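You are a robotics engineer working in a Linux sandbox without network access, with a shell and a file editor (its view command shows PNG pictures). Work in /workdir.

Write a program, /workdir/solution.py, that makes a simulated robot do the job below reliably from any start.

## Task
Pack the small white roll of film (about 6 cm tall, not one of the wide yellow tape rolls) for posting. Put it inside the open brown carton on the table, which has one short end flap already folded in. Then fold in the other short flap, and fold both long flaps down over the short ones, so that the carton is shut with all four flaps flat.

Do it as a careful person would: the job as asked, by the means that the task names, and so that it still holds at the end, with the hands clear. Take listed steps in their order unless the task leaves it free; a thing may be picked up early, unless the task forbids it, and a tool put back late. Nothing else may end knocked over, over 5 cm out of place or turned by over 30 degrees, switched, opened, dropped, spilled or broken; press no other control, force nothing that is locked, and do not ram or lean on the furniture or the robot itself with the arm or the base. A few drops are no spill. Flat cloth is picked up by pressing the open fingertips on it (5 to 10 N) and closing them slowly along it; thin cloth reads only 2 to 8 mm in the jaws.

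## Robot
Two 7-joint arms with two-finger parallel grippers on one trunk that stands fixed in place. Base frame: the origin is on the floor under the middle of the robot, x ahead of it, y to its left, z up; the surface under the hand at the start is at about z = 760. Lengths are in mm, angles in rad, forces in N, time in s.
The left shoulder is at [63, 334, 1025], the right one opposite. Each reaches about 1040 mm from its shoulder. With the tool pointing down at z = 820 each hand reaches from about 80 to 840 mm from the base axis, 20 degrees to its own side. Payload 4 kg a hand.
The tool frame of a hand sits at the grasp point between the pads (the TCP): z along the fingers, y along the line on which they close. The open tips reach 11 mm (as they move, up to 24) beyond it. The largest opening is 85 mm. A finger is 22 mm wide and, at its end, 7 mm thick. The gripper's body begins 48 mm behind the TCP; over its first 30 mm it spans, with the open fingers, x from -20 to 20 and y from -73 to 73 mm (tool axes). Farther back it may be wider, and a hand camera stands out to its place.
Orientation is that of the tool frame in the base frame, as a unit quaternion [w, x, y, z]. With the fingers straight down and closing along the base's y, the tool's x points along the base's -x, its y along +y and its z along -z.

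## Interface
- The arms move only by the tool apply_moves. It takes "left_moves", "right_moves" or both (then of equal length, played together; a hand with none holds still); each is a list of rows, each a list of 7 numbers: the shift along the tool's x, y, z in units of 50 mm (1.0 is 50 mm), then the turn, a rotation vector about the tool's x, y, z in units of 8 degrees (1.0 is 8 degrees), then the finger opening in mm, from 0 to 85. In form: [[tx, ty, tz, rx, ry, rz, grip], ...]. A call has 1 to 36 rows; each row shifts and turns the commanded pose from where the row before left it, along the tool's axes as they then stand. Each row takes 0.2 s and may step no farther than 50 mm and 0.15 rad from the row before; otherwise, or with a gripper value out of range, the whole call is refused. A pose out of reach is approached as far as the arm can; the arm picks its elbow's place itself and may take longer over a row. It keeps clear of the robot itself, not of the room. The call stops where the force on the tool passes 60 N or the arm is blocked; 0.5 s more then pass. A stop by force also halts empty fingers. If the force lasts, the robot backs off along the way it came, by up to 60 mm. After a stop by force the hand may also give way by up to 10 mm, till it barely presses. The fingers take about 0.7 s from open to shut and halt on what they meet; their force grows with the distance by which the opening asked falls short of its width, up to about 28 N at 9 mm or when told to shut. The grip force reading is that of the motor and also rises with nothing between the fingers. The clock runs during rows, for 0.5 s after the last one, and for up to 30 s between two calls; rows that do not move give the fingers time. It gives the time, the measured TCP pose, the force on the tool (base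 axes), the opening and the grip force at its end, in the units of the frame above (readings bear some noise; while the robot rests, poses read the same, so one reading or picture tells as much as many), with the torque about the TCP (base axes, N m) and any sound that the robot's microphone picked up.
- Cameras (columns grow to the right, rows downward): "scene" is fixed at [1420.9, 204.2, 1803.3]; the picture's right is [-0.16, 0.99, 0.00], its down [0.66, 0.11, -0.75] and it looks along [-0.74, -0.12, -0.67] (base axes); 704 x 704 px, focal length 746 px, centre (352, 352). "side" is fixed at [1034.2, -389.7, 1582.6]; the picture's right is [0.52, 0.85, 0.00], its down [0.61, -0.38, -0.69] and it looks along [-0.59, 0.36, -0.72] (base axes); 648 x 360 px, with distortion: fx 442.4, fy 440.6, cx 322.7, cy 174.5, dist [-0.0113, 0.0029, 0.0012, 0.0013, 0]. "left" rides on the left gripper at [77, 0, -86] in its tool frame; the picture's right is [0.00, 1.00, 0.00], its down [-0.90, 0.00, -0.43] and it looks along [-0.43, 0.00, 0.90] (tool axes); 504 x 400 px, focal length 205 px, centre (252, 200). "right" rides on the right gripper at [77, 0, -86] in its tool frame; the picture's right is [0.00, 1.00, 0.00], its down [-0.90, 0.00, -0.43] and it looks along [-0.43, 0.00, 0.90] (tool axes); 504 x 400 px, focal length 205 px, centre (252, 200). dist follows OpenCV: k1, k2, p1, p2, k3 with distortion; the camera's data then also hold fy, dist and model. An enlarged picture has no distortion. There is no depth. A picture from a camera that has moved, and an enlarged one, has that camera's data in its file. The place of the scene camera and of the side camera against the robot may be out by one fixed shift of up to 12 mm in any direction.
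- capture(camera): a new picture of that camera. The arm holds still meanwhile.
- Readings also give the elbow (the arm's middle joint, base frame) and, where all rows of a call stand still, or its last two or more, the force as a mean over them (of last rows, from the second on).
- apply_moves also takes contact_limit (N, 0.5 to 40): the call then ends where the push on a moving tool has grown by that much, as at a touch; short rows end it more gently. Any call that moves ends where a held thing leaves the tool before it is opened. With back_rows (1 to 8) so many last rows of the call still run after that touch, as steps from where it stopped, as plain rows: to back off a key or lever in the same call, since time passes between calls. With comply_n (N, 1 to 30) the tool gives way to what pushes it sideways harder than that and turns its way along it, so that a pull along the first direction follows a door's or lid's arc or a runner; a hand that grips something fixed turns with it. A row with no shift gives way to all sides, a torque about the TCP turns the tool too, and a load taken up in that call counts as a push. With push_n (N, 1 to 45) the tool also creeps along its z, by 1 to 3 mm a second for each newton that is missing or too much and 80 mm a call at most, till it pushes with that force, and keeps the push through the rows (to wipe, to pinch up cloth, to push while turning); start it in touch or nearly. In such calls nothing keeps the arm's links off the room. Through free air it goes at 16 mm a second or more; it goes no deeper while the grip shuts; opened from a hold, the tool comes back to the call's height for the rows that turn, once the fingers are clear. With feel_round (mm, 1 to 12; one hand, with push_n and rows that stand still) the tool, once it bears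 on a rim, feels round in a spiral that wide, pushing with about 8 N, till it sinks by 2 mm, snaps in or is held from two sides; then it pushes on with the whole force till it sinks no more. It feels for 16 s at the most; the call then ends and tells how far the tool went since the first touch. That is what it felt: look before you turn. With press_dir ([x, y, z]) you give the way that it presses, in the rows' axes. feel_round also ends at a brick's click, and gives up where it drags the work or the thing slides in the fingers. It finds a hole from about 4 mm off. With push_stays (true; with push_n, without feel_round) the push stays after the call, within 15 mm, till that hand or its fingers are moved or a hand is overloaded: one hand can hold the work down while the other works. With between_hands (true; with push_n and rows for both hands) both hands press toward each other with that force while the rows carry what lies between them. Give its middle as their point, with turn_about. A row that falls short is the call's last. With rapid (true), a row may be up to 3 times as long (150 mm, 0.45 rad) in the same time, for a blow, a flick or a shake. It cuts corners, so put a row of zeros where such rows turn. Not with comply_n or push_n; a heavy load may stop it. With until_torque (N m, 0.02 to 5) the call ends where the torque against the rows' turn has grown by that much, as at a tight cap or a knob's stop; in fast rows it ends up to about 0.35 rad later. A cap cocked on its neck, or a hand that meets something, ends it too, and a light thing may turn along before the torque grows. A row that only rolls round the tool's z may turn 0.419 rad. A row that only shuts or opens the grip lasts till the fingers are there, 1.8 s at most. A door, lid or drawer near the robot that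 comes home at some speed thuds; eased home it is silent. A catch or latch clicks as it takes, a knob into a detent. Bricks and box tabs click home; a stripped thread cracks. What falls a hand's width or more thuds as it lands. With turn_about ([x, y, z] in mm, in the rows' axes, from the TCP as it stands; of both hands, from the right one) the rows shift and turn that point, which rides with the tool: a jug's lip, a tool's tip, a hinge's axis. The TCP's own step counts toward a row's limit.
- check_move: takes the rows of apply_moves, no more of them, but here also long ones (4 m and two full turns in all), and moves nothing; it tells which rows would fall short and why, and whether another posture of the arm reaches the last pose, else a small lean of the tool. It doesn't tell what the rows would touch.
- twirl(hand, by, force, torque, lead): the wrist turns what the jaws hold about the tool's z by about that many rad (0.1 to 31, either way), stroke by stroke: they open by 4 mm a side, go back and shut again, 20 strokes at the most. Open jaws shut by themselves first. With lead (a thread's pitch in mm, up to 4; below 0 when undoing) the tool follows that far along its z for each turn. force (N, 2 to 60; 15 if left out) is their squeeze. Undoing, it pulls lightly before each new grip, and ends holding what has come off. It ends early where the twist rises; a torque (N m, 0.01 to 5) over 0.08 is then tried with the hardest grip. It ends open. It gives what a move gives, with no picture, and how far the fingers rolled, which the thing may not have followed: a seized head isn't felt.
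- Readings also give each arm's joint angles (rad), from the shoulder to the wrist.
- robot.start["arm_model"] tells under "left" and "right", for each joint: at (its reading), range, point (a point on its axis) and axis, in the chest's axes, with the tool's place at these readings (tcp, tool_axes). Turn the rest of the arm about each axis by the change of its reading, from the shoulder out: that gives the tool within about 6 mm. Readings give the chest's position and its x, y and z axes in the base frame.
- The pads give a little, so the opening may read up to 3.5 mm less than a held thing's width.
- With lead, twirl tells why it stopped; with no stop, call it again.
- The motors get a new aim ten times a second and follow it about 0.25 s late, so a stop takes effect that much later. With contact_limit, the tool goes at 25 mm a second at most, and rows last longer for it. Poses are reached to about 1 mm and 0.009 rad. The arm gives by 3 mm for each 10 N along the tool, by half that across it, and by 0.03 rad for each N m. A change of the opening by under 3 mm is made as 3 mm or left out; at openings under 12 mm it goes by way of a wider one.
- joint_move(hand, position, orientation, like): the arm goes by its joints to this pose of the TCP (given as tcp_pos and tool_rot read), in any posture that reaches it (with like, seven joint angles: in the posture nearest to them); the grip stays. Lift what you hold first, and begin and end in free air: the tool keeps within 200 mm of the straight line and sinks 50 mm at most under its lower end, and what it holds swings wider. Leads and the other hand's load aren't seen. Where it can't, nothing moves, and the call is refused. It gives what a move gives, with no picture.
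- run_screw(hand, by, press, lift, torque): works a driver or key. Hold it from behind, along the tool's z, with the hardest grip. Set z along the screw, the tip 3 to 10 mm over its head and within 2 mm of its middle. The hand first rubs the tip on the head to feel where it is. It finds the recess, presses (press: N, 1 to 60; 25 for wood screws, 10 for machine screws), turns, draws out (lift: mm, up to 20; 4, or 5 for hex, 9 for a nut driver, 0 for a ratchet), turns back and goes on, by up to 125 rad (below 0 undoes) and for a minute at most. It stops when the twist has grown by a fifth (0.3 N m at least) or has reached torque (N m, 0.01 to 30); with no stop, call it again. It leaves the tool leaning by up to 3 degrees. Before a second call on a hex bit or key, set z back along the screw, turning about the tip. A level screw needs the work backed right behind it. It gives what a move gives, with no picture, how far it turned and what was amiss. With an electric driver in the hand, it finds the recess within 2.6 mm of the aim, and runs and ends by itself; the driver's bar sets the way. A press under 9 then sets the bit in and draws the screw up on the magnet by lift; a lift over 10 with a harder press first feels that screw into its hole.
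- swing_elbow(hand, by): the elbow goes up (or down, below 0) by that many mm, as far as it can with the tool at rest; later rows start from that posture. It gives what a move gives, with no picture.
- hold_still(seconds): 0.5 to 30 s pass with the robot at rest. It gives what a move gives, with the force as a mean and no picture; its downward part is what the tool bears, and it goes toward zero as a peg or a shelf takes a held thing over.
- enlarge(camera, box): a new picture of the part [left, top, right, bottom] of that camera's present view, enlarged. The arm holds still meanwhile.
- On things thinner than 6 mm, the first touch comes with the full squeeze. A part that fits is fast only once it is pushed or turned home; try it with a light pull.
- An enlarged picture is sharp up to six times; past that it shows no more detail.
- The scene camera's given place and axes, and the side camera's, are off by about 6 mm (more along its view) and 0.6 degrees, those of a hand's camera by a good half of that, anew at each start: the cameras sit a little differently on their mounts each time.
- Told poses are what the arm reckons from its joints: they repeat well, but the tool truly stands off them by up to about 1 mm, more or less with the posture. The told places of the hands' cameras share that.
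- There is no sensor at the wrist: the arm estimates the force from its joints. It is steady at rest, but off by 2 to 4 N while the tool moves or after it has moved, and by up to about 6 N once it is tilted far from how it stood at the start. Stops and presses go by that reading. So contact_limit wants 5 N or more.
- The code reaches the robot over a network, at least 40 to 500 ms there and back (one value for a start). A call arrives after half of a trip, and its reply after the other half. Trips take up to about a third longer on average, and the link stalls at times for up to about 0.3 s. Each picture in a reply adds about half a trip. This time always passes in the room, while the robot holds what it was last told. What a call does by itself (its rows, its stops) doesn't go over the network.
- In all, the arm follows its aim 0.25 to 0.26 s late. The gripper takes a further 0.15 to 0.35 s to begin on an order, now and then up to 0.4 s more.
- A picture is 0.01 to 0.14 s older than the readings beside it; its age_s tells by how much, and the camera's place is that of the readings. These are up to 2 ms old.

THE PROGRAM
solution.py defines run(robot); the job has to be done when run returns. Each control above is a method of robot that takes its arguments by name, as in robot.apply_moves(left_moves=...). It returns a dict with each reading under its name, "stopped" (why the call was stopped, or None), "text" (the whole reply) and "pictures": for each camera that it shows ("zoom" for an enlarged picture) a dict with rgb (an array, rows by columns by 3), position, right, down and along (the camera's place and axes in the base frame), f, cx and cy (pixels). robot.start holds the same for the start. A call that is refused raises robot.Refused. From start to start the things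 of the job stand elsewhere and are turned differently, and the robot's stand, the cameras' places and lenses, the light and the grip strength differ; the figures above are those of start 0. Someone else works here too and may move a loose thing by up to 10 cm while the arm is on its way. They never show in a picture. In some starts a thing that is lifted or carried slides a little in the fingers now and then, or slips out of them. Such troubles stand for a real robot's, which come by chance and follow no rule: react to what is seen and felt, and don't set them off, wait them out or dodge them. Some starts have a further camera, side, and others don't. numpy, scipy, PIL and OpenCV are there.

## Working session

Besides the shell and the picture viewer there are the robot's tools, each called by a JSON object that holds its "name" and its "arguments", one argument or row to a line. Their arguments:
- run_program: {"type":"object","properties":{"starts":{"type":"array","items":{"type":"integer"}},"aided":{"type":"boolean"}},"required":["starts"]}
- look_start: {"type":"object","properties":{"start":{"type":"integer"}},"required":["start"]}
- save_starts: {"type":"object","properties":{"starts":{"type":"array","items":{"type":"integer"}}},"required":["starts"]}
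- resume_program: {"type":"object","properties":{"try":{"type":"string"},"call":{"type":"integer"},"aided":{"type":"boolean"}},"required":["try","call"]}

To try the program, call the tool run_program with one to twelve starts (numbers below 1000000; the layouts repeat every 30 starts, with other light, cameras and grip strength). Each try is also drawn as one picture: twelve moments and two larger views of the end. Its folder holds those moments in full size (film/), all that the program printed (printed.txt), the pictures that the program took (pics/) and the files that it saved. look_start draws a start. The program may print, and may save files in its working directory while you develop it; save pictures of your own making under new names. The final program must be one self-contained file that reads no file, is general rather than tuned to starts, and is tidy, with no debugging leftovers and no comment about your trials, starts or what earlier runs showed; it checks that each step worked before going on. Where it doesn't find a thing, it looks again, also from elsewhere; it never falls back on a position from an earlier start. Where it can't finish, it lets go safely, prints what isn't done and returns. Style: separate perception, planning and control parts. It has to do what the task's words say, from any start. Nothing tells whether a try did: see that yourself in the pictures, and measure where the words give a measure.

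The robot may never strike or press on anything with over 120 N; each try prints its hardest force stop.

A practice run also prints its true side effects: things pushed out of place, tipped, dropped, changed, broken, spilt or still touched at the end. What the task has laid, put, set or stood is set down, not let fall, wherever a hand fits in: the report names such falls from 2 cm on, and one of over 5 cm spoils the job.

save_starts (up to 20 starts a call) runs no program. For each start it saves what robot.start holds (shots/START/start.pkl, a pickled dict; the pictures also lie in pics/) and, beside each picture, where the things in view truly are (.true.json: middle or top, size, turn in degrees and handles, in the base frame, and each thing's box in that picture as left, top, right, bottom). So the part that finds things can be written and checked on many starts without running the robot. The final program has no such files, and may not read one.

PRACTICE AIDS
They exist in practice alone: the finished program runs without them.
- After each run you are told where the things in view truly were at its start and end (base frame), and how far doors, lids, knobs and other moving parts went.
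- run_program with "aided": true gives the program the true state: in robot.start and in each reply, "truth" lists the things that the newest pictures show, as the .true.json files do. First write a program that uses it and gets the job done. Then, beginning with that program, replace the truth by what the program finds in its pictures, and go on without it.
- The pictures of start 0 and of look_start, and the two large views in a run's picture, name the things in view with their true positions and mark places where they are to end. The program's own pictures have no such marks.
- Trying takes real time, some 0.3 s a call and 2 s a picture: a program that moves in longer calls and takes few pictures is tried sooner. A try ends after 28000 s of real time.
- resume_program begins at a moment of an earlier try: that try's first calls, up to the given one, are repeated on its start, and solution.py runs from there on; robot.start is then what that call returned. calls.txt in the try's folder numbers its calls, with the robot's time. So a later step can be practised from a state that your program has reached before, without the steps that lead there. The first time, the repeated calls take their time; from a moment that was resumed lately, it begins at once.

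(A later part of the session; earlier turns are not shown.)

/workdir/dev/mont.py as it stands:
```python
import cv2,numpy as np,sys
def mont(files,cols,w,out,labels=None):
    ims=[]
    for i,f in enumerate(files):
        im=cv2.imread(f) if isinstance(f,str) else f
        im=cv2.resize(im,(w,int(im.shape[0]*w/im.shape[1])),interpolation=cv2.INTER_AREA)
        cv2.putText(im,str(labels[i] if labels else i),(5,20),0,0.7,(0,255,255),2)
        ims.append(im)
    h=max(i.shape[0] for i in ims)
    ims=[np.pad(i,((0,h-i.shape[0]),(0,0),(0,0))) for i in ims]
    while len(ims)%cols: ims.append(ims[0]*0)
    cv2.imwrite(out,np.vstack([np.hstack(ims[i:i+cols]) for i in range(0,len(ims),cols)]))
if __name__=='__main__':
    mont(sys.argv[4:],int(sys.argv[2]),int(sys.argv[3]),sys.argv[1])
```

{"name": "run_program", "arguments": {
  "starts": [120,121,122,123,124,125,126,127,128,129],
  "aided": false
}}

```text
start 120: the program ran to its end; ended at 220 s after 93 calls; force stops 0; side effects: none; picture: runs/019_start120/film.png
truly, at the start (base frame, mm): white film roll middle [678.0, 415.0, 792.0], turned -90.0 degrees; mailer carton middle [407.0, -222.0, 796.0], turned 118.0 degrees; mailer carton left flap middle [483.0, -362.0, 893.0], turned to 7.0 degrees (shut -90.0, open 60.0); mailer carton front flap middle [520.0, -161.0, 897.0], turned to 6.0 degrees (shut -90.0, open 60.0); mailer carton back flap middle [296.0, -282.0, 898.0], turned to 4.0 degrees (shut -90.0, open 60.0); shipping label middle [505.0, 115.0, 761.0], its own corners [[464.0, 52.0, 761.0], [540.0, 48.0, 761.0], [546.0, 178.0, 761.0], [470.0, 182.0, 761.0]], 100% lying open; mailer carton right flap middle [364.0, -142.0, 832.0], turned to -90.0 degrees (shut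 -90.0, open 60.0); dispatch pad middle [370.0, 130.0, 764.0], turned -94.0 degrees; mat grip pack middle [463.0, 301.0, 776.0], turned -93.0 degrees; used dark mailer middle [751.0, 189.0, 765.0], its own corners [[585.0, 90.0, 763.0], [910.0, 50.0, 760.0], [900.0, 285.0, 769.0], [610.0, 360.0, 761.0]], 100% lying open; black divider board middle [472.0, 397.0, 835.0], turned -112.0 degrees; orange crayon marker middle [559.0, 356.0, 774.0], turned 177.0 degrees; mat grip pack middle [461.0, 346.0, 776.0], turned -93.0 degrees; mat grip pack middle [469.0, 345.0, 768.0], turned -93.0 degrees; black grip box middle [497.0, 367.0, 797.0], turned -93.0 degrees
truly, at the end (base frame, mm): white film roll middle [428.0, -258.0, 797.0], turned -156.0 degrees; mailer carton middle [407.0, -222.0, 796.0], turned 118.0 degrees; mailer carton left flap middle [450.0, -302.0, 832.0], turned to -90.0 degrees (shut -90.0, open 60.0); mailer carton front flap middle [461.0, -193.0, 837.0], turned to -90.0 degrees (shut -90.0, open 60.0); mailer carton back flap middle [353.0, -251.0, 837.0], turned to -90.0 degrees (shut -90.0, open 60.0); yellow parcel tape middle [336.0, 434.0, 784.0], turned -90.0 degrees; black divider board middle [472.0, 397.0, 835.0], turned -112.0 degrees
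truly, parts that move: mailer carton left flap turns from -90 (shut) to 60 (open) degrees: 7 at the start, -90 to 7 on the way, -90 at the end; mailer carton front flap turns from -90 (shut) to 60 (open) degrees: 6 at the start, -90 to 6.1 on the way, -90 at the end; mailer carton back flap turns from -90 (shut) to 60 (open) degrees: 4 at the start, -90 to 4 on the way, -90 at the end; mailer carton right flap turns from -90 (shut) to 60 (open) degrees: -90 at the start, -90 to -90 on the way, -90 at the end; stapler arm turns from 0 (shut) to 9 (open) degrees: -0 at the start, -0 to -0 on the way, -0 at the end
The roll is packed and the carton is shut.

start 121: the program ran to its end; ended at 298 s after 125 calls; force stops 0; side effects: none; picture: runs/019_start121/film.png
truly, at the start (base frame, mm): white film roll middle [778.0, 315.0, 792.0], turned -90.0 degrees; mailer carton middle [646.0, -229.0, 796.0], turned 13.0 degrees; mailer carton left flap middle [491.0, -266.0, 893.0], turned to 7.0 degrees (shut -90.0, open 60.0); mailer carton front flap middle [675.0, -354.0, 897.0], turned to 6.0 degrees (shut -90.0, open 60.0); mailer carton back flap middle [617.0, -106.0, 898.0], turned to 4.0 degrees (shut -90.0, open 60.0); dispatch pad middle [470.0, 30.0, 764.0], turned -94.0 degrees; shipping label middle [605.0, 15.0, 761.0], its own corners [[564.0, -48.0, 761.0], [640.0, -52.0, 761.0], [646.0, 78.0, 761.0], [570.0, 82.0, 761.0]], 100% lying open; mat grip pack middle [563.0, 201.0, 776.0], turned -93.0 degrees; mat grip pack middle [559.0, 201.0, 768.0], turned -93.0 degrees; black divider board middle [572.0, 297.0, 835.0], turned -112.0 degrees; mat grip pack middle [561.0, 246.0, 776.0], turned -93.0 degrees; amber parcel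 tape middle [418.0, 229.0, 782.0], turned -90.0 degrees; mat grip pack middle [569.0, 245.0, 768.0], turned -93.0 degrees; black grip box middle [597.0, 267.0, 797.0], turned -93.0 degrees; orange crayon marker middle [659.0, 256.0, 774.0], turned 177.0 degrees; mat grip pack middle [571.0, 290.0, 776.0], turned -93.0 degrees
truly, at the end (base frame, mm): white film roll middle [585.0, -237.0, 797.0], turned -153.0 degrees; mailer carton middle [646.0, -229.0, 796.0], turned 13.0 degrees; mailer carton left flap middle [558.0, -250.0, 832.0], turned to -90.0 degrees (shut -90.0, open 60.0); mailer carton front flap middle [660.0, -289.0, 837.0], turned to -90.0 degrees (shut -90.0, open 60.0); mailer carton back flap middle [632.0, -169.0, 837.0], turned to -90.0 degrees (shut -90.0, open 60.0)
truly, parts that move: mailer carton left flap turns from -90 (shut) to 60 (open) degrees: 7 at the start, -90 to 7 on the way, -90 at the end; mailer carton front flap turns from -90 (shut) to 60 (open) degrees: 6 at the start, -90 to 6.1 on the way, -90 at the end; mailer carton back flap turns from -90 (shut) to 60 (open) degrees: 4 at the start, -90 to 4 on the way, -90 at the end; mailer carton right flap turns from -90 (shut) to 60 (open) degrees: -90 at the start, -90 to -90 on the way, -90 at the end; stapler arm turns from 0 (shut) to 9 (open) degrees: -0 at the start, -0 to -0 on the way, -0 at the end; parcel scale tare button slides from 0 (shut) to 2 (open) mm: -0 at the start, -0 to -0 on the way, -0 at the end
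The roll is packed and the carton is shut.

start 122: the program ran to its end; ended at 305 s after 123 calls; force stops 0; side effects: none; picture: runs/019_start122/film.png
truly, at the start (base frame, mm): white film roll middle [778.0, 315.0, 792.0], turned -90.0 degrees; mailer carton middle [517.0, -249.0, 796.0], turned 139.0 degrees; mailer carton left flap middle [638.0, -353.0, 893.0], turned to 7.0 degrees (shut -90.0, open 60.0); mailer carton front flap middle [601.0, -152.0, 897.0], turned to 6.0 degrees (shut -90.0, open 60.0); mailer carton back flap middle [434.0, -345.0, 898.0], turned to 4.0 degrees (shut -90.0, open 60.0); mailer carton right flap middle [448.0, -190.0, 832.0], turned to -90.0 degrees (shut -90.0, open 60.0); dispatch pad middle [470.0, 30.0, 764.0], turned -94.0 degrees; amber parcel tape middle [418.0, 229.0, 782.0], turned -90.0 degrees; black divider board middle [572.0, 297.0, 835.0], turned -112.0 degrees; shipping label middle [605.0, 15.0, 761.0], its own corners [[564.0, -48.0, 761.0], [640.0, -52.0, 761.0], [646.0, 78.0, 761.0], [570.0, 82.0, 761.0]], 100% lying open; mat grip pack middle [563.0, 201.0, 776.0], turned -93.0 degrees; mat grip pack middle [561.0, 246.0, 776.0], turned -93.0 degrees
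truly, at the end (base frame, mm): white film roll middle [543.0, -272.0, 797.0], turned 178.0 degrees; mailer carton middle [517.0, -249.0, 796.0], turned 139.0 degrees; mailer carton left flap middle [586.0, -309.0, 832.0], turned to -90.0 degrees (shut -90.0, open 60.0); mailer carton front flap middle [557.0, -203.0, 837.0], turned to -90.0 degrees (shut -90.0, open 60.0); mailer carton back flap middle [477.0, -296.0, 837.0], turned to -90.0 degrees (shut -90.0, open 60.0)
truly, parts that move: mailer carton left flap turns from -90 (shut) to 60 (open) degrees: 7 at the start, -90 to 7 on the way, -90 at the end; mailer carton front flap turns from -90 (shut) to 60 (open) degrees: 6 at the start, -90 to 6.1 on the way, -90 at the end; mailer carton back flap turns from -90 (shut) to 60 (open) degrees: 4 at the start, -90 to 4 on the way, -90 at the end; mailer carton right flap turns from -90 (shut) to 60 (open) degrees: -90 at the start, -90 to -90 on the way, -90 at the end; stapler arm turns from 0 (shut) to 9 (open) degrees: -0 at the start, -0 to -0 on the way, -0 at the end; parcel scale tare button slides from 0 (shut) to 2 (open) mm: -0 at the start, -0 to -0 on the way, -0 at the end
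The roll is packed and the carton is shut.

start 123: the program ran to its end; ended at 304 s after 137 calls; force stops 0; side effects: none; picture: runs/019_start123/film.png
truly, at the start (base frame, mm): white film roll middle [778.0, 415.0, 792.0], turned -90.0 degrees; mailer carton middle [575.0, -383.0, 796.0], turned 132.0 degrees; mailer carton left flap middle [682.0, -501.0, 893.0], turned to 7.0 degrees (shut -90.0, open 60.0); mailer carton front flap middle [670.0, -297.0, 897.0], turned to 6.0 degrees (shut -90.0, open 60.0); mailer carton back flap middle [482.0, -468.0, 898.0], turned to 4.0 degrees (shut -90.0, open 60.0); black divider board middle [572.0, 397.0, 835.0], turned -111.0 degrees; yellow parcel tape middle [436.0, 434.0, 784.0], turned -90.0 degrees; mat grip pack middle [569.0, 435.0, 776.0], turned -93.0 degrees; mat grip pack middle [571.0, 390.0, 776.0], turned -93.0 degrees; white ballpoint pen middle [482.0, 491.0, 766.0], turned -93.0 degrees; black grip box middle [597.0, 367.0, 797.0], turned -93.0 degrees; mat grip pack middle [561.0, 346.0, 776.0], turned -93.0 degrees; white ballpoint pen middle [632.0, 473.0, 766.0], turned -91.0 degrees; amber parcel tape middle [418.0, 329.0, 782.0], turned -90.0 degrees; mat grip pack middle [563.0, 301.0, 776.0], turned -93.0 degrees; mat grip pack middle [559.0, 301.0, 768.0], turned -93.0 degrees
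truly, at the end (base frame, mm): white film roll middle [581.0, -427.0, 797.0], turned 160.0 degrees; mailer carton middle [575.0, -383.0, 796.0], turned 132.0 degrees; mailer carton left flap middle [636.0, -450.0, 832.0], turned to -90.0 degrees (shut -90.0, open 60.0); mailer carton front flap middle [621.0, -342.0, 837.0], turned to -90.0 degrees (shut -90.0, open 60.0); mailer carton back flap middle [530.0, -424.0, 837.0], turned to -90.0 degrees (shut -90.0, open 60.0)
truly, parts that move: mailer carton left flap turns from -90 (shut) to 60 (open) degrees: 7 at the start, -90 to 7 on the way, -90 at the end; mailer carton front flap turns from -90 (shut) to 60 (open) degrees: 6 at the start, -90 to 6.1 on the way, -90 at the end; mailer carton back flap turns from -90 (shut) to 60 (open) degrees: 4 at the start, -90 to 4 on the way, -90 at the end; mailer carton right flap turns from -90 (shut) to 60 (open) degrees: -90 at the start, -90 to -90 on the way, -90 at the end; stapler arm turns from 0 (shut) to 9 (open) degrees: -0 at the start, -0 to -0 on the way, -0 at the end; parcel scale tare button slides from 0 (shut) to 2 (open) mm: -0 at the start, -0 to -0 on the way, -0 at the end
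The roll was not gripped where it had been seen; looking for it again.
The roll is packed and the carton is shut.

start 124: the program ran to its end; ended at 292 s after 123 calls; force stops 0; side effects: none; picture: runs/019_start124/film.png
truly, at the start (base frame, mm): white film roll middle [778.0, 315.0, 792.0], turned -90.0 degrees; mailer carton middle [483.0, -303.0, 796.0], turned -114.0 degrees; mailer carton left flap middle [548.0, -158.0, 893.0], turned to 7.0 degrees (shut -90.0, open 60.0); mailer carton front flap middle [366.0, -250.0, 897.0], turned to 6.0 degrees (shut -90.0, open 60.0); mailer carton back flap middle [598.0, -355.0, 898.0], turned to 4.0 degrees (shut -90.0, open 60.0); mailer carton right flap middle [446.0, -386.0, 832.0], turned to -90.0 degrees (shut -90.0, open 60.0); dispatch pad middle [470.0, 30.0, 764.0], turned -94.0 degrees; shipping label middle [605.0, 15.0, 761.0], its own corners [[564.0, -48.0, 761.0], [640.0, -52.0, 761.0], [646.0, 78.0, 761.0], [570.0, 82.0, 761.0]], 100% lying open; amber parcel tape middle [418.0, 229.0, 782.0], turned -90.0 degrees; mat grip pack middle [563.0, 201.0, 776.0], turned -93.0 degrees; black divider board middle [572.0, 297.0, 835.0], turned -111.0 degrees; mat grip pack middle [559.0, 201.0, 768.0], turned -93.0 degrees; mat grip pack middle [561.0, 246.0, 776.0], turned -93.0 degrees
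truly, at the end (base frame, mm): white film roll middle [478.0, -240.0, 797.0], turned -134.0 degrees; mailer carton middle [483.0, -303.0, 796.0], turned -114.0 degrees; mailer carton left flap middle [520.0, -220.0, 832.0], turned to -90.0 degrees (shut -90.0, open 60.0); mailer carton front flap middle [427.0, -278.0, 837.0], turned to -90.0 degrees (shut -90.0, open 60.0); mailer carton back flap middle [539.0, -328.0, 837.0], turned to -90.0 degrees (shut -90.0, open 60.0); mailer carton right flap middle [446.0, -386.0, 832.0], turned to -90.0 degrees (shut -90.0, open 60.0)
truly, parts that move: mailer carton left flap turns from -90 (shut) to 60 (open) degrees: 7 at the start, -90 to 7 on the way, -90 at the end; mailer carton front flap turns from -90 (shut) to 60 (open) degrees: 6 at the start, -90 to 6.1 on the way, -90 at the end; mailer carton back flap turns from -90 (shut) to 60 (open) degrees: 4 at the start, -90 to 4 on the way, -90 at the end; mailer carton right flap turns from -90 (shut) to 60 (open) degrees: -90 at the start, -90 to -90 on the way, -90 at the end
The roll is packed and the carton is shut.

start 125: the program ran to its end; ended at 312 s after 124 calls; force stops 0; side effects: none; picture: runs/019_start125/film.png
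truly, at the start (base frame, mm): white film roll middle [828.0, 265.0, 792.0], turned -90.0 degrees; mailer carton middle [586.0, -319.0, 796.0], turned 72.0 degrees; mailer carton left flap middle [536.0, -471.0, 893.0], turned to 7.0 degrees (shut -90.0, open 60.0); mailer carton front flap middle [708.0, -359.0, 897.0], turned to 6.0 degrees (shut -90.0, open 60.0); mailer carton back flap middle [466.0, -280.0, 898.0], turned to 4.0 degrees (shut -90.0, open 60.0); dispatch pad middle [520.0, -20.0, 764.0], turned -94.0 degrees; shipping label middle [655.0, -35.0, 761.0], its own corners [[614.0, -98.0, 761.0], [690.0, -102.0, 761.0], [696.0, 28.0, 761.0], [620.0, 32.0, 761.0]], 100% lying open; mailer carton right flap middle [614.0, -233.0, 832.0], turned to -90.0 degrees (shut -90.0, open 60.0); mat grip pack middle [613.0, 151.0, 776.0], turned -93.0 degrees; amber parcel tape middle [468.0, 179.0, 782.0], turned -90.0 degrees; black divider board middle [622.0, 247.0, 835.0], turned -112.0 degrees; mat grip pack middle [611.0, 196.0, 776.0], turned -93.0 degrees; mat grip pack middle [619.0, 195.0, 768.0], turned -93.0 degrees; black grip box middle [647.0, 217.0, 797.0], turned -93.0 degrees; mat grip pack middle [621.0, 240.0, 776.0], turned -93.0 degrees; mat grip pack middle [617.0, 240.0, 768.0], turned -93.0 degrees
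truly, at the end (base frame, mm): white film roll middle [567.0, -375.0, 797.0], turned -62.0 degrees; mailer carton middle [586.0, -319.0, 796.0], turned 72.0 degrees; mailer carton left flap middle [558.0, -406.0, 832.0], turned to -90.0 degrees (shut -90.0, open 60.0); mailer carton front flap middle [645.0, -338.0, 837.0], turned to -90.0 degrees (shut -90.0, open 60.0); mailer carton back flap middle [528.0, -300.0, 837.0], turned to -90.0 degrees (shut -90.0, open 60.0)
truly, parts that move: mailer carton left flap turns from -90 (shut) to 60 (open) degrees: 7 at the start, -90 to 7 on the way, -90 at the end; mailer carton front flap turns from -90 (shut) to 60 (open) degrees: 6 at the start, -90 to 6.1 on the way, -90 at the end; mailer carton back flap turns from -90 (shut) to 60 (open) degrees: 4 at the start, -90 to 4 on the way, -90 at the end; mailer carton right flap turns from -90 (shut) to 60 (open) degrees: -90 at the start, -90 to -90 on the way, -90 at the end; stapler arm turns from 0 (shut) to 9 (open) degrees: -0 at the start, -0 to -0 on the way, -0 at the end
The roll is packed and the carton is shut.

start 126: the program ran to its end; ended at 278 s after 124 calls; force stops 0; side effects: none; picture: runs/019_start126/film.png
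truly, at the start (base frame, mm): white film roll middle [828.0, 215.0, 792.0], turned -90.0 degrees; mailer carton middle [575.0, -354.0, 796.0], turned 165.0 degrees; mailer carton left flap middle [729.0, -396.0, 893.0], turned to 7.0 degrees (shut -90.0, open 60.0); mailer carton front flap middle [609.0, -230.0, 897.0], turned to 6.0 degrees (shut -90.0, open 60.0); mailer carton back flap middle [542.0, -476.0, 898.0], turned to 4.0 degrees (shut -90.0, open 60.0); dispatch pad middle [520.0, -70.0, 764.0], turned -94.0 degrees; mat grip pack middle [613.0, 101.0, 776.0], turned -93.0 degrees; shipping label middle [655.0, -85.0, 761.0], its own corners [[614.0, -148.0, 761.0], [690.0, -152.0, 761.0], [696.0, -22.0, 761.0], [620.0, -18.0, 761.0]], 100% lying open; black divider board middle [622.0, 197.0, 835.0], turned -111.0 degrees; amber parcel tape middle [468.0, 129.0, 782.0], turned -90.0 degrees; mat grip pack middle [611.0, 146.0, 776.0], turned -93.0 degrees; mat grip pack middle [619.0, 145.0, 768.0], turned -93.0 degrees; black grip box middle [647.0, 167.0, 797.0], turned -93.0 degrees; mat grip pack middle [621.0, 190.0, 776.0], turned -93.0 degrees; mat grip pack middle [617.0, 190.0, 768.0], turned -93.0 degrees; mailer carton right flap middle [487.0, -330.0, 832.0], turned to -90.0 degrees (shut -90.0, open 60.0)
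truly, at the end (base frame, mm): white film roll middle [602.0, -385.0, 797.0], turned -133.0 degrees; mailer carton middle [575.0, -354.0, 796.0], turned 165.0 degrees; mailer carton left flap middle [663.0, -378.0, 832.0], turned to -90.0 degrees (shut -90.0, open 60.0); mailer carton front flap middle [591.0, -295.0, 837.0], turned to -90.0 degrees (shut -90.0, open 60.0); mailer carton back flap middle [559.0, -413.0, 837.0], turned to -90.0 degrees (shut -90.0, open 60.0)
truly, parts that move: mailer carton left flap turns from -90 (shut) to 60 (open) degrees: 7 at the start, -90 to 7 on the way, -90 at the end; mailer carton front flap turns from -90 (shut) to 60 (open) degrees: 6 at the start, -90 to 6.1 on the way, -90 at the end; mailer carton back flap turns from -90 (shut) to 60 (open) degrees: 4 at the start, -90 to 4 on the way, -90 at the end; mailer carton right flap turns from -90 (shut) to 60 (open) degrees: -90 at the start, -90 to -90 on the way, -90 at the end; stapler arm turns from 0 (shut) to 9 (open) degrees: -0 at the start, -0 to -0 on the way, -0 at the end; parcel scale tare button slides from 0 (shut) to 2 (open) mm: -0 at the start, -0 to -0 on the way, -0 at the end
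The roll is packed and the carton is shut.

start 127: the program ran to its end; ended at 284 s after 123 calls; force stops 0; side effects: none; picture: runs/019_start127/film.png
truly, at the start (base frame, mm): white film roll middle [878.0, 215.0, 792.0], turned -90.0 degrees; mailer carton middle [715.0, -527.0, 796.0], turned -52.0 degrees; mailer carton left flap middle [617.0, -401.0, 893.0], turned to 7.0 degrees (shut -90.0, open 60.0); mailer carton front flap middle [614.0, -606.0, 897.0], turned to 6.0 degrees (shut -90.0, open 60.0); mailer carton back flap middle [814.0, -449.0, 898.0], turned to 4.0 degrees (shut -90.0, open 60.0); white ballpoint pen middle [582.0, 291.0, 766.0], turned -93.0 degrees; yellow parcel tape middle [536.0, 234.0, 784.0], turned -90.0 degrees; black divider board middle [672.0, 197.0, 835.0], turned -111.0 degrees; mat grip pack middle [669.0, 235.0, 776.0], turned -93.0 degrees; mailer carton right flap middle [771.0, -599.0, 832.0], turned to -90.0 degrees (shut -90.0, open 60.0); white ballpoint pen middle [732.0, 273.0, 766.0], turned -91.0 degrees; grey doormat middle [768.0, 607.0, 775.0], its own corners [[384.0, 901.0, 730.0], [380.0, 383.0, 731.0], [1163.0, 326.0, 778.0], [1179.0, 811.0, 778.0]], 100% lying open; mat grip pack middle [671.0, 190.0, 776.0], turned -93.0 degrees; grey doormat middle [777.0, 603.0, 770.0], its own corners [[390.0, 898.0, 729.0], [385.0, 380.0, 729.0], [1169.0, 325.0, 773.0], [1186.0, 810.0, 773.0]], 100% lying open; amber parcel tape middle [518.0, 129.0, 782.0], turned -90.0 degrees; black grip box middle [697.0, 167.0, 797.0], turned -93.0 degrees
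truly, at the end (base frame, mm): white film roll middle [659.0, -468.0, 797.0], turned -179.0 degrees; mailer carton middle [715.0, -527.0, 796.0], turned -52.0 degrees; mailer carton left flap middle [659.0, -455.0, 832.0], turned to -90.0 degrees (shut -90.0, open 60.0); mailer carton front flap middle [667.0, -565.0, 837.0], turned to -90.0 degrees (shut -90.0, open 60.0); mailer carton back flap middle [764.0, -489.0, 837.0], turned to -90.0 degrees (shut -90.0, open 60.0)
truly, parts that move: mailer carton left flap turns from -90 (shut) to 60 (open) degrees: 7 at the start, -90 to 7 on the way, -90 at the end; mailer carton front flap turns from -90 (shut) to 60 (open) degrees: 6 at the start, -90 to 6.1 on the way, -90 at the end; mailer carton back flap turns from -90 (shut) to 60 (open) degrees: 4 at the start, -90 to 4 on the way, -90 at the end; mailer carton right flap turns from -90 (shut) to 60 (open) degrees: -90 at the start, -90 to -90 on the way, -90 at the end; stapler arm turns from 0 (shut) to 9 (open) degrees: -0 at the start, -0 to -0 on the way, -0 at the end; parcel scale tare button slides from 0 (shut) to 2 (open) mm: -0 at the start, -0 to -0 on the way, -0 at the end
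The roll is packed and the carton is shut.

start 128: the program ran to its end; ended at 302 s after 123 calls; force stops 0; side effects: none; picture: runs/019_start128/film.png
truly, at the start (base frame, mm): white film roll middle [828.0, 315.0, 792.0], turned -90.0 degrees; mailer carton middle [595.0, -491.0, 796.0], turned -20.0 degrees; mailer carton left flap middle [445.0, -436.0, 893.0], turned to 7.0 degrees (shut -90.0, open 60.0); mailer carton front flap middle [550.0, -611.0, 897.0], turned to 6.0 degrees (shut -90.0, open 60.0); mailer carton back flap middle [639.0, -373.0, 898.0], turned to 4.0 degrees (shut -90.0, open 60.0); black divider board middle [622.0, 297.0, 835.0], turned -112.0 degrees; yellow parcel tape middle [486.0, 334.0, 784.0], turned -90.0 degrees; white ballpoint pen middle [533.0, 391.0, 766.0], turned -93.0 degrees; mat grip pack middle [620.0, 334.0, 776.0], turned -93.0 degrees; mat grip pack middle [621.0, 290.0, 776.0], turned -93.0 degrees; white ballpoint pen middle [683.0, 372.0, 766.0], turned -91.0 degrees; black grip box middle [647.0, 267.0, 797.0], turned -93.0 degrees; amber parcel tape middle [468.0, 229.0, 782.0], turned -90.0 degrees; mat grip pack middle [611.0, 246.0, 776.0], turned -93.0 degrees; mat grip pack middle [613.0, 201.0, 776.0], turned -93.0 degrees; orange crayon marker middle [709.0, 256.0, 774.0], turned 177.0 degrees
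truly, at the end (base frame, mm): white film roll middle [541.0, -469.0, 797.0], turned -163.0 degrees; mailer carton middle [595.0, -491.0, 796.0], turned -20.0 degrees; mailer carton left flap middle [510.0, -459.0, 832.0], turned to -90.0 degrees (shut -90.0, open 60.0); mailer carton front flap middle [574.0, -549.0, 837.0], turned to -90.0 degrees (shut -90.0, open 60.0); mailer carton back flap middle [617.0, -434.0, 837.0], turned to -90.0 degrees (shut -90.0, open 60.0)
truly, parts that move: mailer carton left flap turns from -90 (shut) to 60 (open) degrees: 7 at the start, -90 to 7 on the way, -90 at the end; mailer carton front flap turns from -90 (shut) to 60 (open) degrees: 6 at the start, -90 to 6.1 on the way, -90 at the end; mailer carton back flap turns from -90 (shut) to 60 (open) degrees: 4 at the start, -90 to 4 on the way, -90 at the end; mailer carton right flap turns from -90 (shut) to 60 (open) degrees: -90 at the start, -90 to -90 on the way, -90 at the end; stapler arm turns from 0 (shut) to 9 (open) degrees: -0 at the start, -0 to -0 on the way, -0 at the end
The roll is packed and the carton is shut.

start 129: the program ran to its end; ended at 297 s after 124 calls; force stops 0; side effects: none; picture: runs/019_start129/film.png
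truly, at the start (base frame, mm): white film roll middle [778.0, 315.0, 792.0], turned -90.0 degrees; mailer carton middle [536.0, -285.0, 796.0], turned -157.0 degrees; mailer carton left flap middle [683.0, -224.0, 893.0], turned to 7.0 degrees (shut -90.0, open 60.0); mailer carton front flap middle [487.0, -167.0, 897.0], turned to 6.0 degrees (shut -90.0, open 60.0); mailer carton back flap middle [584.0, -402.0, 898.0], turned to 4.0 degrees (shut -90.0, open 60.0); mailer carton right flap middle [452.0, -320.0, 832.0], turned to -90.0 degrees (shut -90.0, open 60.0); dispatch pad middle [470.0, 30.0, 764.0], turned -94.0 degrees; shipping label middle [605.0, 15.0, 761.0], its own corners [[564.0, -48.0, 761.0], [640.0, -52.0, 761.0], [646.0, 78.0, 761.0], [570.0, 82.0, 761.0]], 100% lying open; amber parcel tape middle [418.0, 229.0, 782.0], turned -90.0 degrees; mat grip pack middle [563.0, 201.0, 776.0], turned -93.0 degrees; black divider board middle [572.0, 297.0, 835.0], turned -112.0 degrees; mat grip pack middle [561.0, 246.0, 776.0], turned -93.0 degrees
truly, at the end (base frame, mm): white film roll middle [578.0, -305.0, 797.0], turned -142.0 degrees; mailer carton middle [536.0, -285.0, 796.0], turned -157.0 degrees; mailer carton left flap middle [620.0, -250.0, 832.0], turned to -90.0 degrees (shut -90.0, open 60.0); mailer carton front flap middle [512.0, -228.0, 837.0], turned to -90.0 degrees (shut -90.0, open 60.0); mailer carton back flap middle [560.0, -342.0, 837.0], turned to -90.0 degrees (shut -90.0, open 60.0)
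truly, parts that move: mailer carton left flap turns from -90 (shut) to 60 (open) degrees: 7 at the start, -90 to 7 on the way, -90 at the end; mailer carton front flap turns from -90 (shut) to 60 (open) degrees: 6 at the start, -90 to 6.1 on the way, -90 at the end; mailer carton back flap turns from -90 (shut) to 60 (open) degrees: 4 at the start, -90 to 4 on the way, -90 at the end; mailer carton right flap turns from -90 (shut) to 60 (open) degrees: -90 at the start, -90 to -90 on the way, -90 at the end
The roll is packed and the carton is shut.
```

View /workdir/runs/018_start114/film.png

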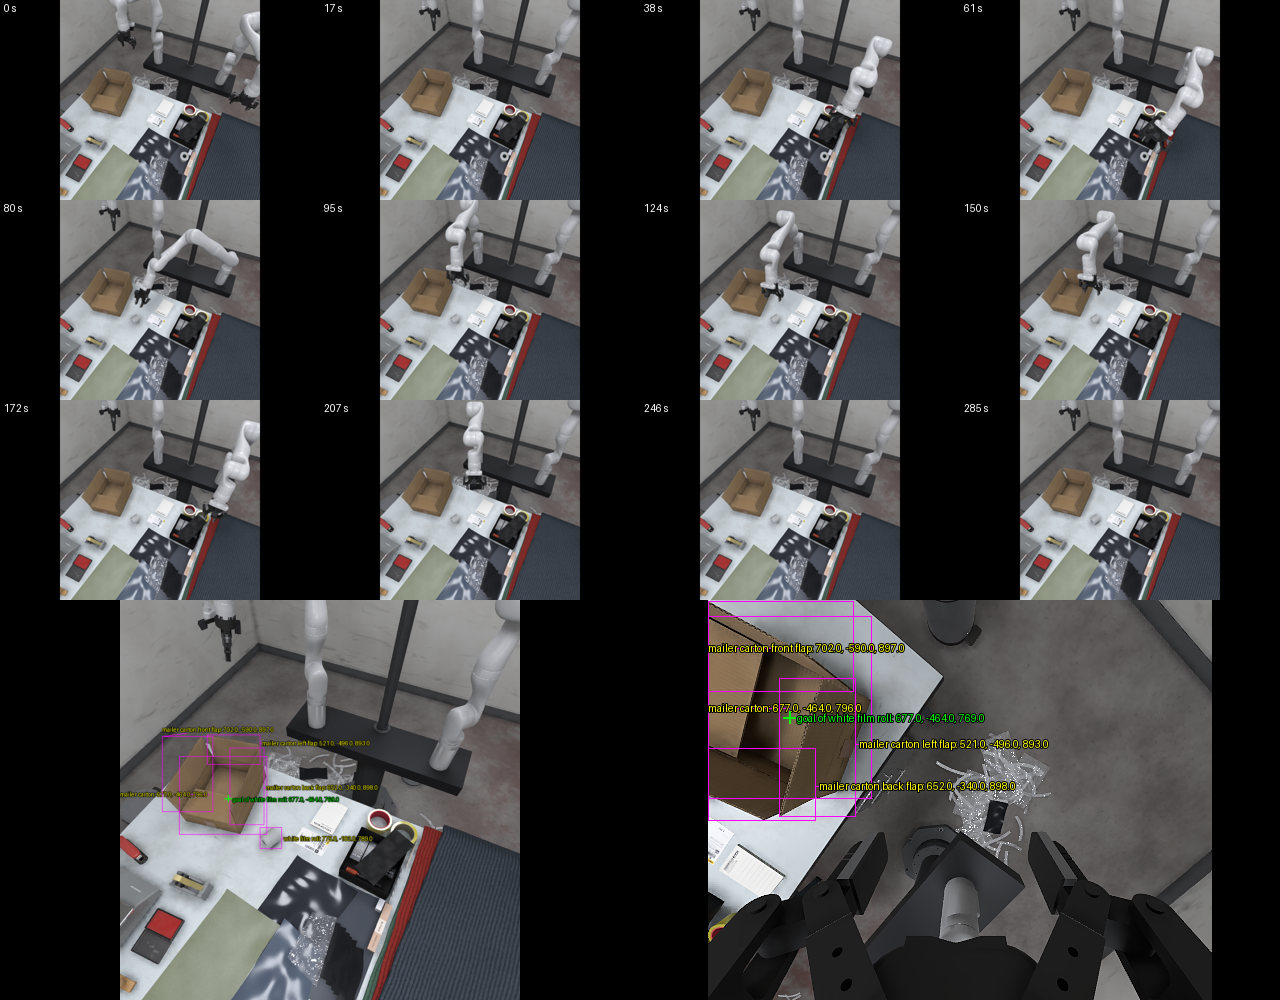

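```bash
cd /workdir && ls runs/018_start114/pics | grep png | tr '\n' ' '; echo; awk '{printf "%s:%s:%s  ", $1,$2,substr($4,1,5)}' runs/018_start114/calls.txt; cat dev/common.py; cat dev/show.sh
```

```text
000_left.png 000_right.png 000_scene.png 000_side.png 005_scene.png 006_side.png 008_right.png 011_scene.png 012_side.png 016_left.png 018_left.png 024_right.png 030_left.png 033_left.png 036_left.png 046_scene.png 047_side.png 049_right.png 053_right.png 055_right.png 061_right.png 064_right.png 068_right.png 075_right.png 077_right.png 083_right.png 085_right.png 090_right.png 096_right.png 098_right.png 102_scene.png 103_side.png 108_left.png 110_left.png 116_right.png 120_right.png 124_right.png 127_right.png 131_right.png 134_right.png 136_right.png 141_left.png 144_left.png 146_left.png 150_left.png 153_left.png 155_left.png 160_right.png 162_right.png 165_right.png 168_right.png 172_left.png 174_left.png 178_right.png 180_right.png 
1:8.6:joint  2:17.4:joint  3:17.5:captu  4:17.7:captu  5:21.0:joint  6:21.1:captu  7:25.5:joint  8:25.6:captu  9:25.8:captu  10:38.1:joint  11:39.5:apply  12:39.6:captu  13:42.3:apply  14:42.5:captu  15:44.3:apply  16:47.9:joint  17:52.2:joint  18:52.3:captu  19:56.8:joint  20:60.7:joint  21:62.2:apply  22:64.2:apply  23:64.3:captu  24:66.1:apply  25:66.2:captu  26:67.3:apply  27:70.3:apply  28:70.4:captu  29:72.6:apply  30:74.6:apply  31:79.7:apply  32:80.9:apply  33:82.9:apply  34:88.5:joint  35:88.6:captu  36:88.8:captu  37:91.0:joint  38:91.2:captu  39:95.0:joint  40:96.2:apply  41:96.4:captu  42:99.8:apply  43:99.9:captu  44:103.1:apply  45:105.2:joint  46:107.1:apply  47:108.3:apply  48:108.4:captu  49:110.4:apply  50:110.5:captu  51:111.5:apply  52:114.8:apply  53:116.0:apply  54:116.2:captu  55:117.6:apply  56:120.3:apply  57:122.8:joint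  58:124.0:apply  59:124.2:captu  60:127.5:apply  61:127.7:captu  62:129.8:apply  63:132.2:joint  64:134.0:apply  65:135.2:apply  66:135.4:captu  67:137.3:apply  68:137.4:captu  69:138.4:apply  70:141.4:apply  71:143.2:apply  72:143.3:captu  73:144.7:apply  74:147.5:apply  75:149.9:joint  76:151.1:apply  77:151.3:captu  78:154.6:apply  79:154.7:captu  80:156.4:apply  81:160.7:joint  82:160.8:captu  83:161.0:captu  84:171.6:joint  85:173.5:apply  86:175.7:apply  87:175.8:captu  88:178.1:apply  89:178.2:captu  90:179.9:apply  91:183.0:joint  92:185.3:joint  93:186.6:apply  94:186.7:captu  95:188.4:apply  96:191.1:joint  97:192.3:apply  98:192.4:captu  99:193.8:apply  100:196.9:joint  101:197.0:captu  102:199.9:joint  103:201.1:apply  104:201.2:captu  105:202.9:apply  106:207.2:joint  107:207.3:captu  108:209.3:joint  109:210.5:apply  110:210.6:captu  111:213.8:apply  112:213.9:captu  113:215.5:apply  114:219.8:joint  115:222.8:joint  116:222.9:captu  117:224.5:joint  118:225.8:apply  119:225.9:captu  120:228.2:apply  121:228.3:captu  122:229.9:apply  123:233.5:joint  124:233.6:captu  125:235.9:joint  126:238.1:apply  127:238.2:captu  128:240.2:apply  129:240.3:captu  130:242.1:apply  131:246.0:joint  132:249.0:joint  133:249.1:captu  134:253.5:joint  135:253.6:captu  136:256.8:joint  137:258.8:apply  138:258.9:captu  139:261.3:apply  140:261.5:captu  141:263.4:apply  142:266.8:joint  143:268.9:joint  144:269.0:captu  145:272.4:joint  146:272.6:captu  147:276.5:joint  148:278.6:joint  149:278.7:captu  150:281.8:joint  151:282.0:captu  152:285.0:joint  import pickle,json,glob,time,sys,os
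sys.path.insert(0,'/workdir/dev')
from mont import mont
def load(s):
    th={}
    for f in glob.glob(f'/workdir/shots/{s}/pics/*.true.json'):
        for t in json.load(open(f))['things']: th[t['name']]=t
    return pickle.load(open(f'/workdir/shots/{s}/start.pkl','rb')),th
def src(*n): return ''.join(open(f'/workdir/dev/{x}.py').read() for x in n)
import cv2,numpy as np
def data(run):
    D=pickle.load(open(f'/workdir/runs/{run}/data.pkl','rb'))
    for d in D: d['pic']['rgb']=cv2.imdecode(d['pic']['rgb'],1)
    return D
def true_carton(th,G):
    c=th['mailer carton'];ang={}
    for n,k,d in((G['SHUT_END'],'right',-90),(G['OPEN_END'],'left',7),(G['SIDE_A'],'back',4),(G['SIDE_B'],'front',6)):
        t=th.get(f'mailer carton {k} flap');ang[n]=np.radians(t['now'] if t else d)
    return G['Carton'](*c['centre'][:2],np.radians(c['yaw']),ang)
def true_roll(th,G):
    t=th['white film roll']
    return G['Roll'](np.array(t['centre']),G['UP'] if t['tilt']<30 or t['tilt']>150 else G['level'](np.radians(t['yaw']+90)))
RUNS=sorted(os.path.basename(os.path.dirname(f)) for f in glob.glob('/workdir/runs/00[678]*/data.pkl') if os.path.getsize(f)>1000)
def mkview(d,G,opening=None):
    p=d['pic']
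    if d['cam'] not in('left','right'): return G['View'](p)
    A=np.column_stack([p['right'],p['down'],p['along']]);T=np.column_stack([[0,1,0],[-.9026,0,-.4305],[-.4305,0,.9026]])
    ax=A@T.T;pose=G['Pose'](np.array(p['position'])-ax@[77,0,-86],ax)
    o=opening if opening is not None else d['width'] if d.get('width') is not None else {'over':57,'held':57,'lost0':50,'side A':0,'open end':0,'side B':0,'released':76,'released2':76}.get(d['tag'],85)
    bl=G['finger_blocks'](pose,o)
    if 48<o<70: bl.append(pose.place+np.array(list(G['product']((-33,33),(-33,33),(-20,55))))@ax.T)
    v=G['View'](p,bl);v.pose=pose
    return v
for d in "$@"; do echo == $d; sed 's/^      /  /; s/apply //; s/ F \[[^]]*\]//' /workdir/runs/$d/log.txt | grep -E '^(INJ|inspect|choose|take|deliver|carton_moved -> T|put_back)|left the' | cut -c1-150; done
```

```bash
cd /workdir/dev && cat mont.py; python - <<'EOF'
import cv2,numpy as np
d='/workdir/runs/018_start114/pics/'
n=['053','055','061','064','068','075','077','083','085','090','096','098']
im=[cv2.imread(d+x+'_right.png') for x in n]
for i,x in zip(im,n): cv2.putText(i,x,(5,20),0,.7,(0,0,255),2)
cv2.imwrite('a.png',np.vstack([np.hstack(im[i:i+3]) for i in range(0,12,3)]))
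EOF
cat /workdir/runs/018_start114/pics/053_right.json
```

```text
import cv2,numpy as np,sys
def mont(files,cols,w,out,labels=None):
    ims=[]
    for i,f in enumerate(files):
        im=cv2.imread(f) if isinstance(f,str) else f
        im=cv2.resize(im,(w,int(im.shape[0]*w/im.shape[1])),interpolation=cv2.INTER_AREA)
        cv2.putText(im,str(labels[i] if labels else i),(5,20),0,0.7,(0,255,255),2)
        ims.append(im)
    h=max(i.shape[0] for i in ims)
    ims=[np.pad(i,((0,h-i.shape[0]),(0,0),(0,0))) for i in ims]
    while len(ims)%cols: ims.append(ims[0]*0)
    cv2.imwrite(out,np.vstack([np.hstack(ims[i:i+cols]) for i in range(0,len(ims),cols)]))
if __name__=='__main__':
    mont(sys.argv[4:],int(sys.argv[2]),int(sys.argv[3]),sys.argv[1])
{"position": [696.0, -174.8, 1109.8], "right": [0.2383, -0.9711, -0.0059], "down": [-0.9579, -0.2361, 0.1632], "along": [-0.1599, -0.0332, -0.9866], "f": 204.9, "cx": 252.0, "cy": 200.0, "age_s": 0.018}
```

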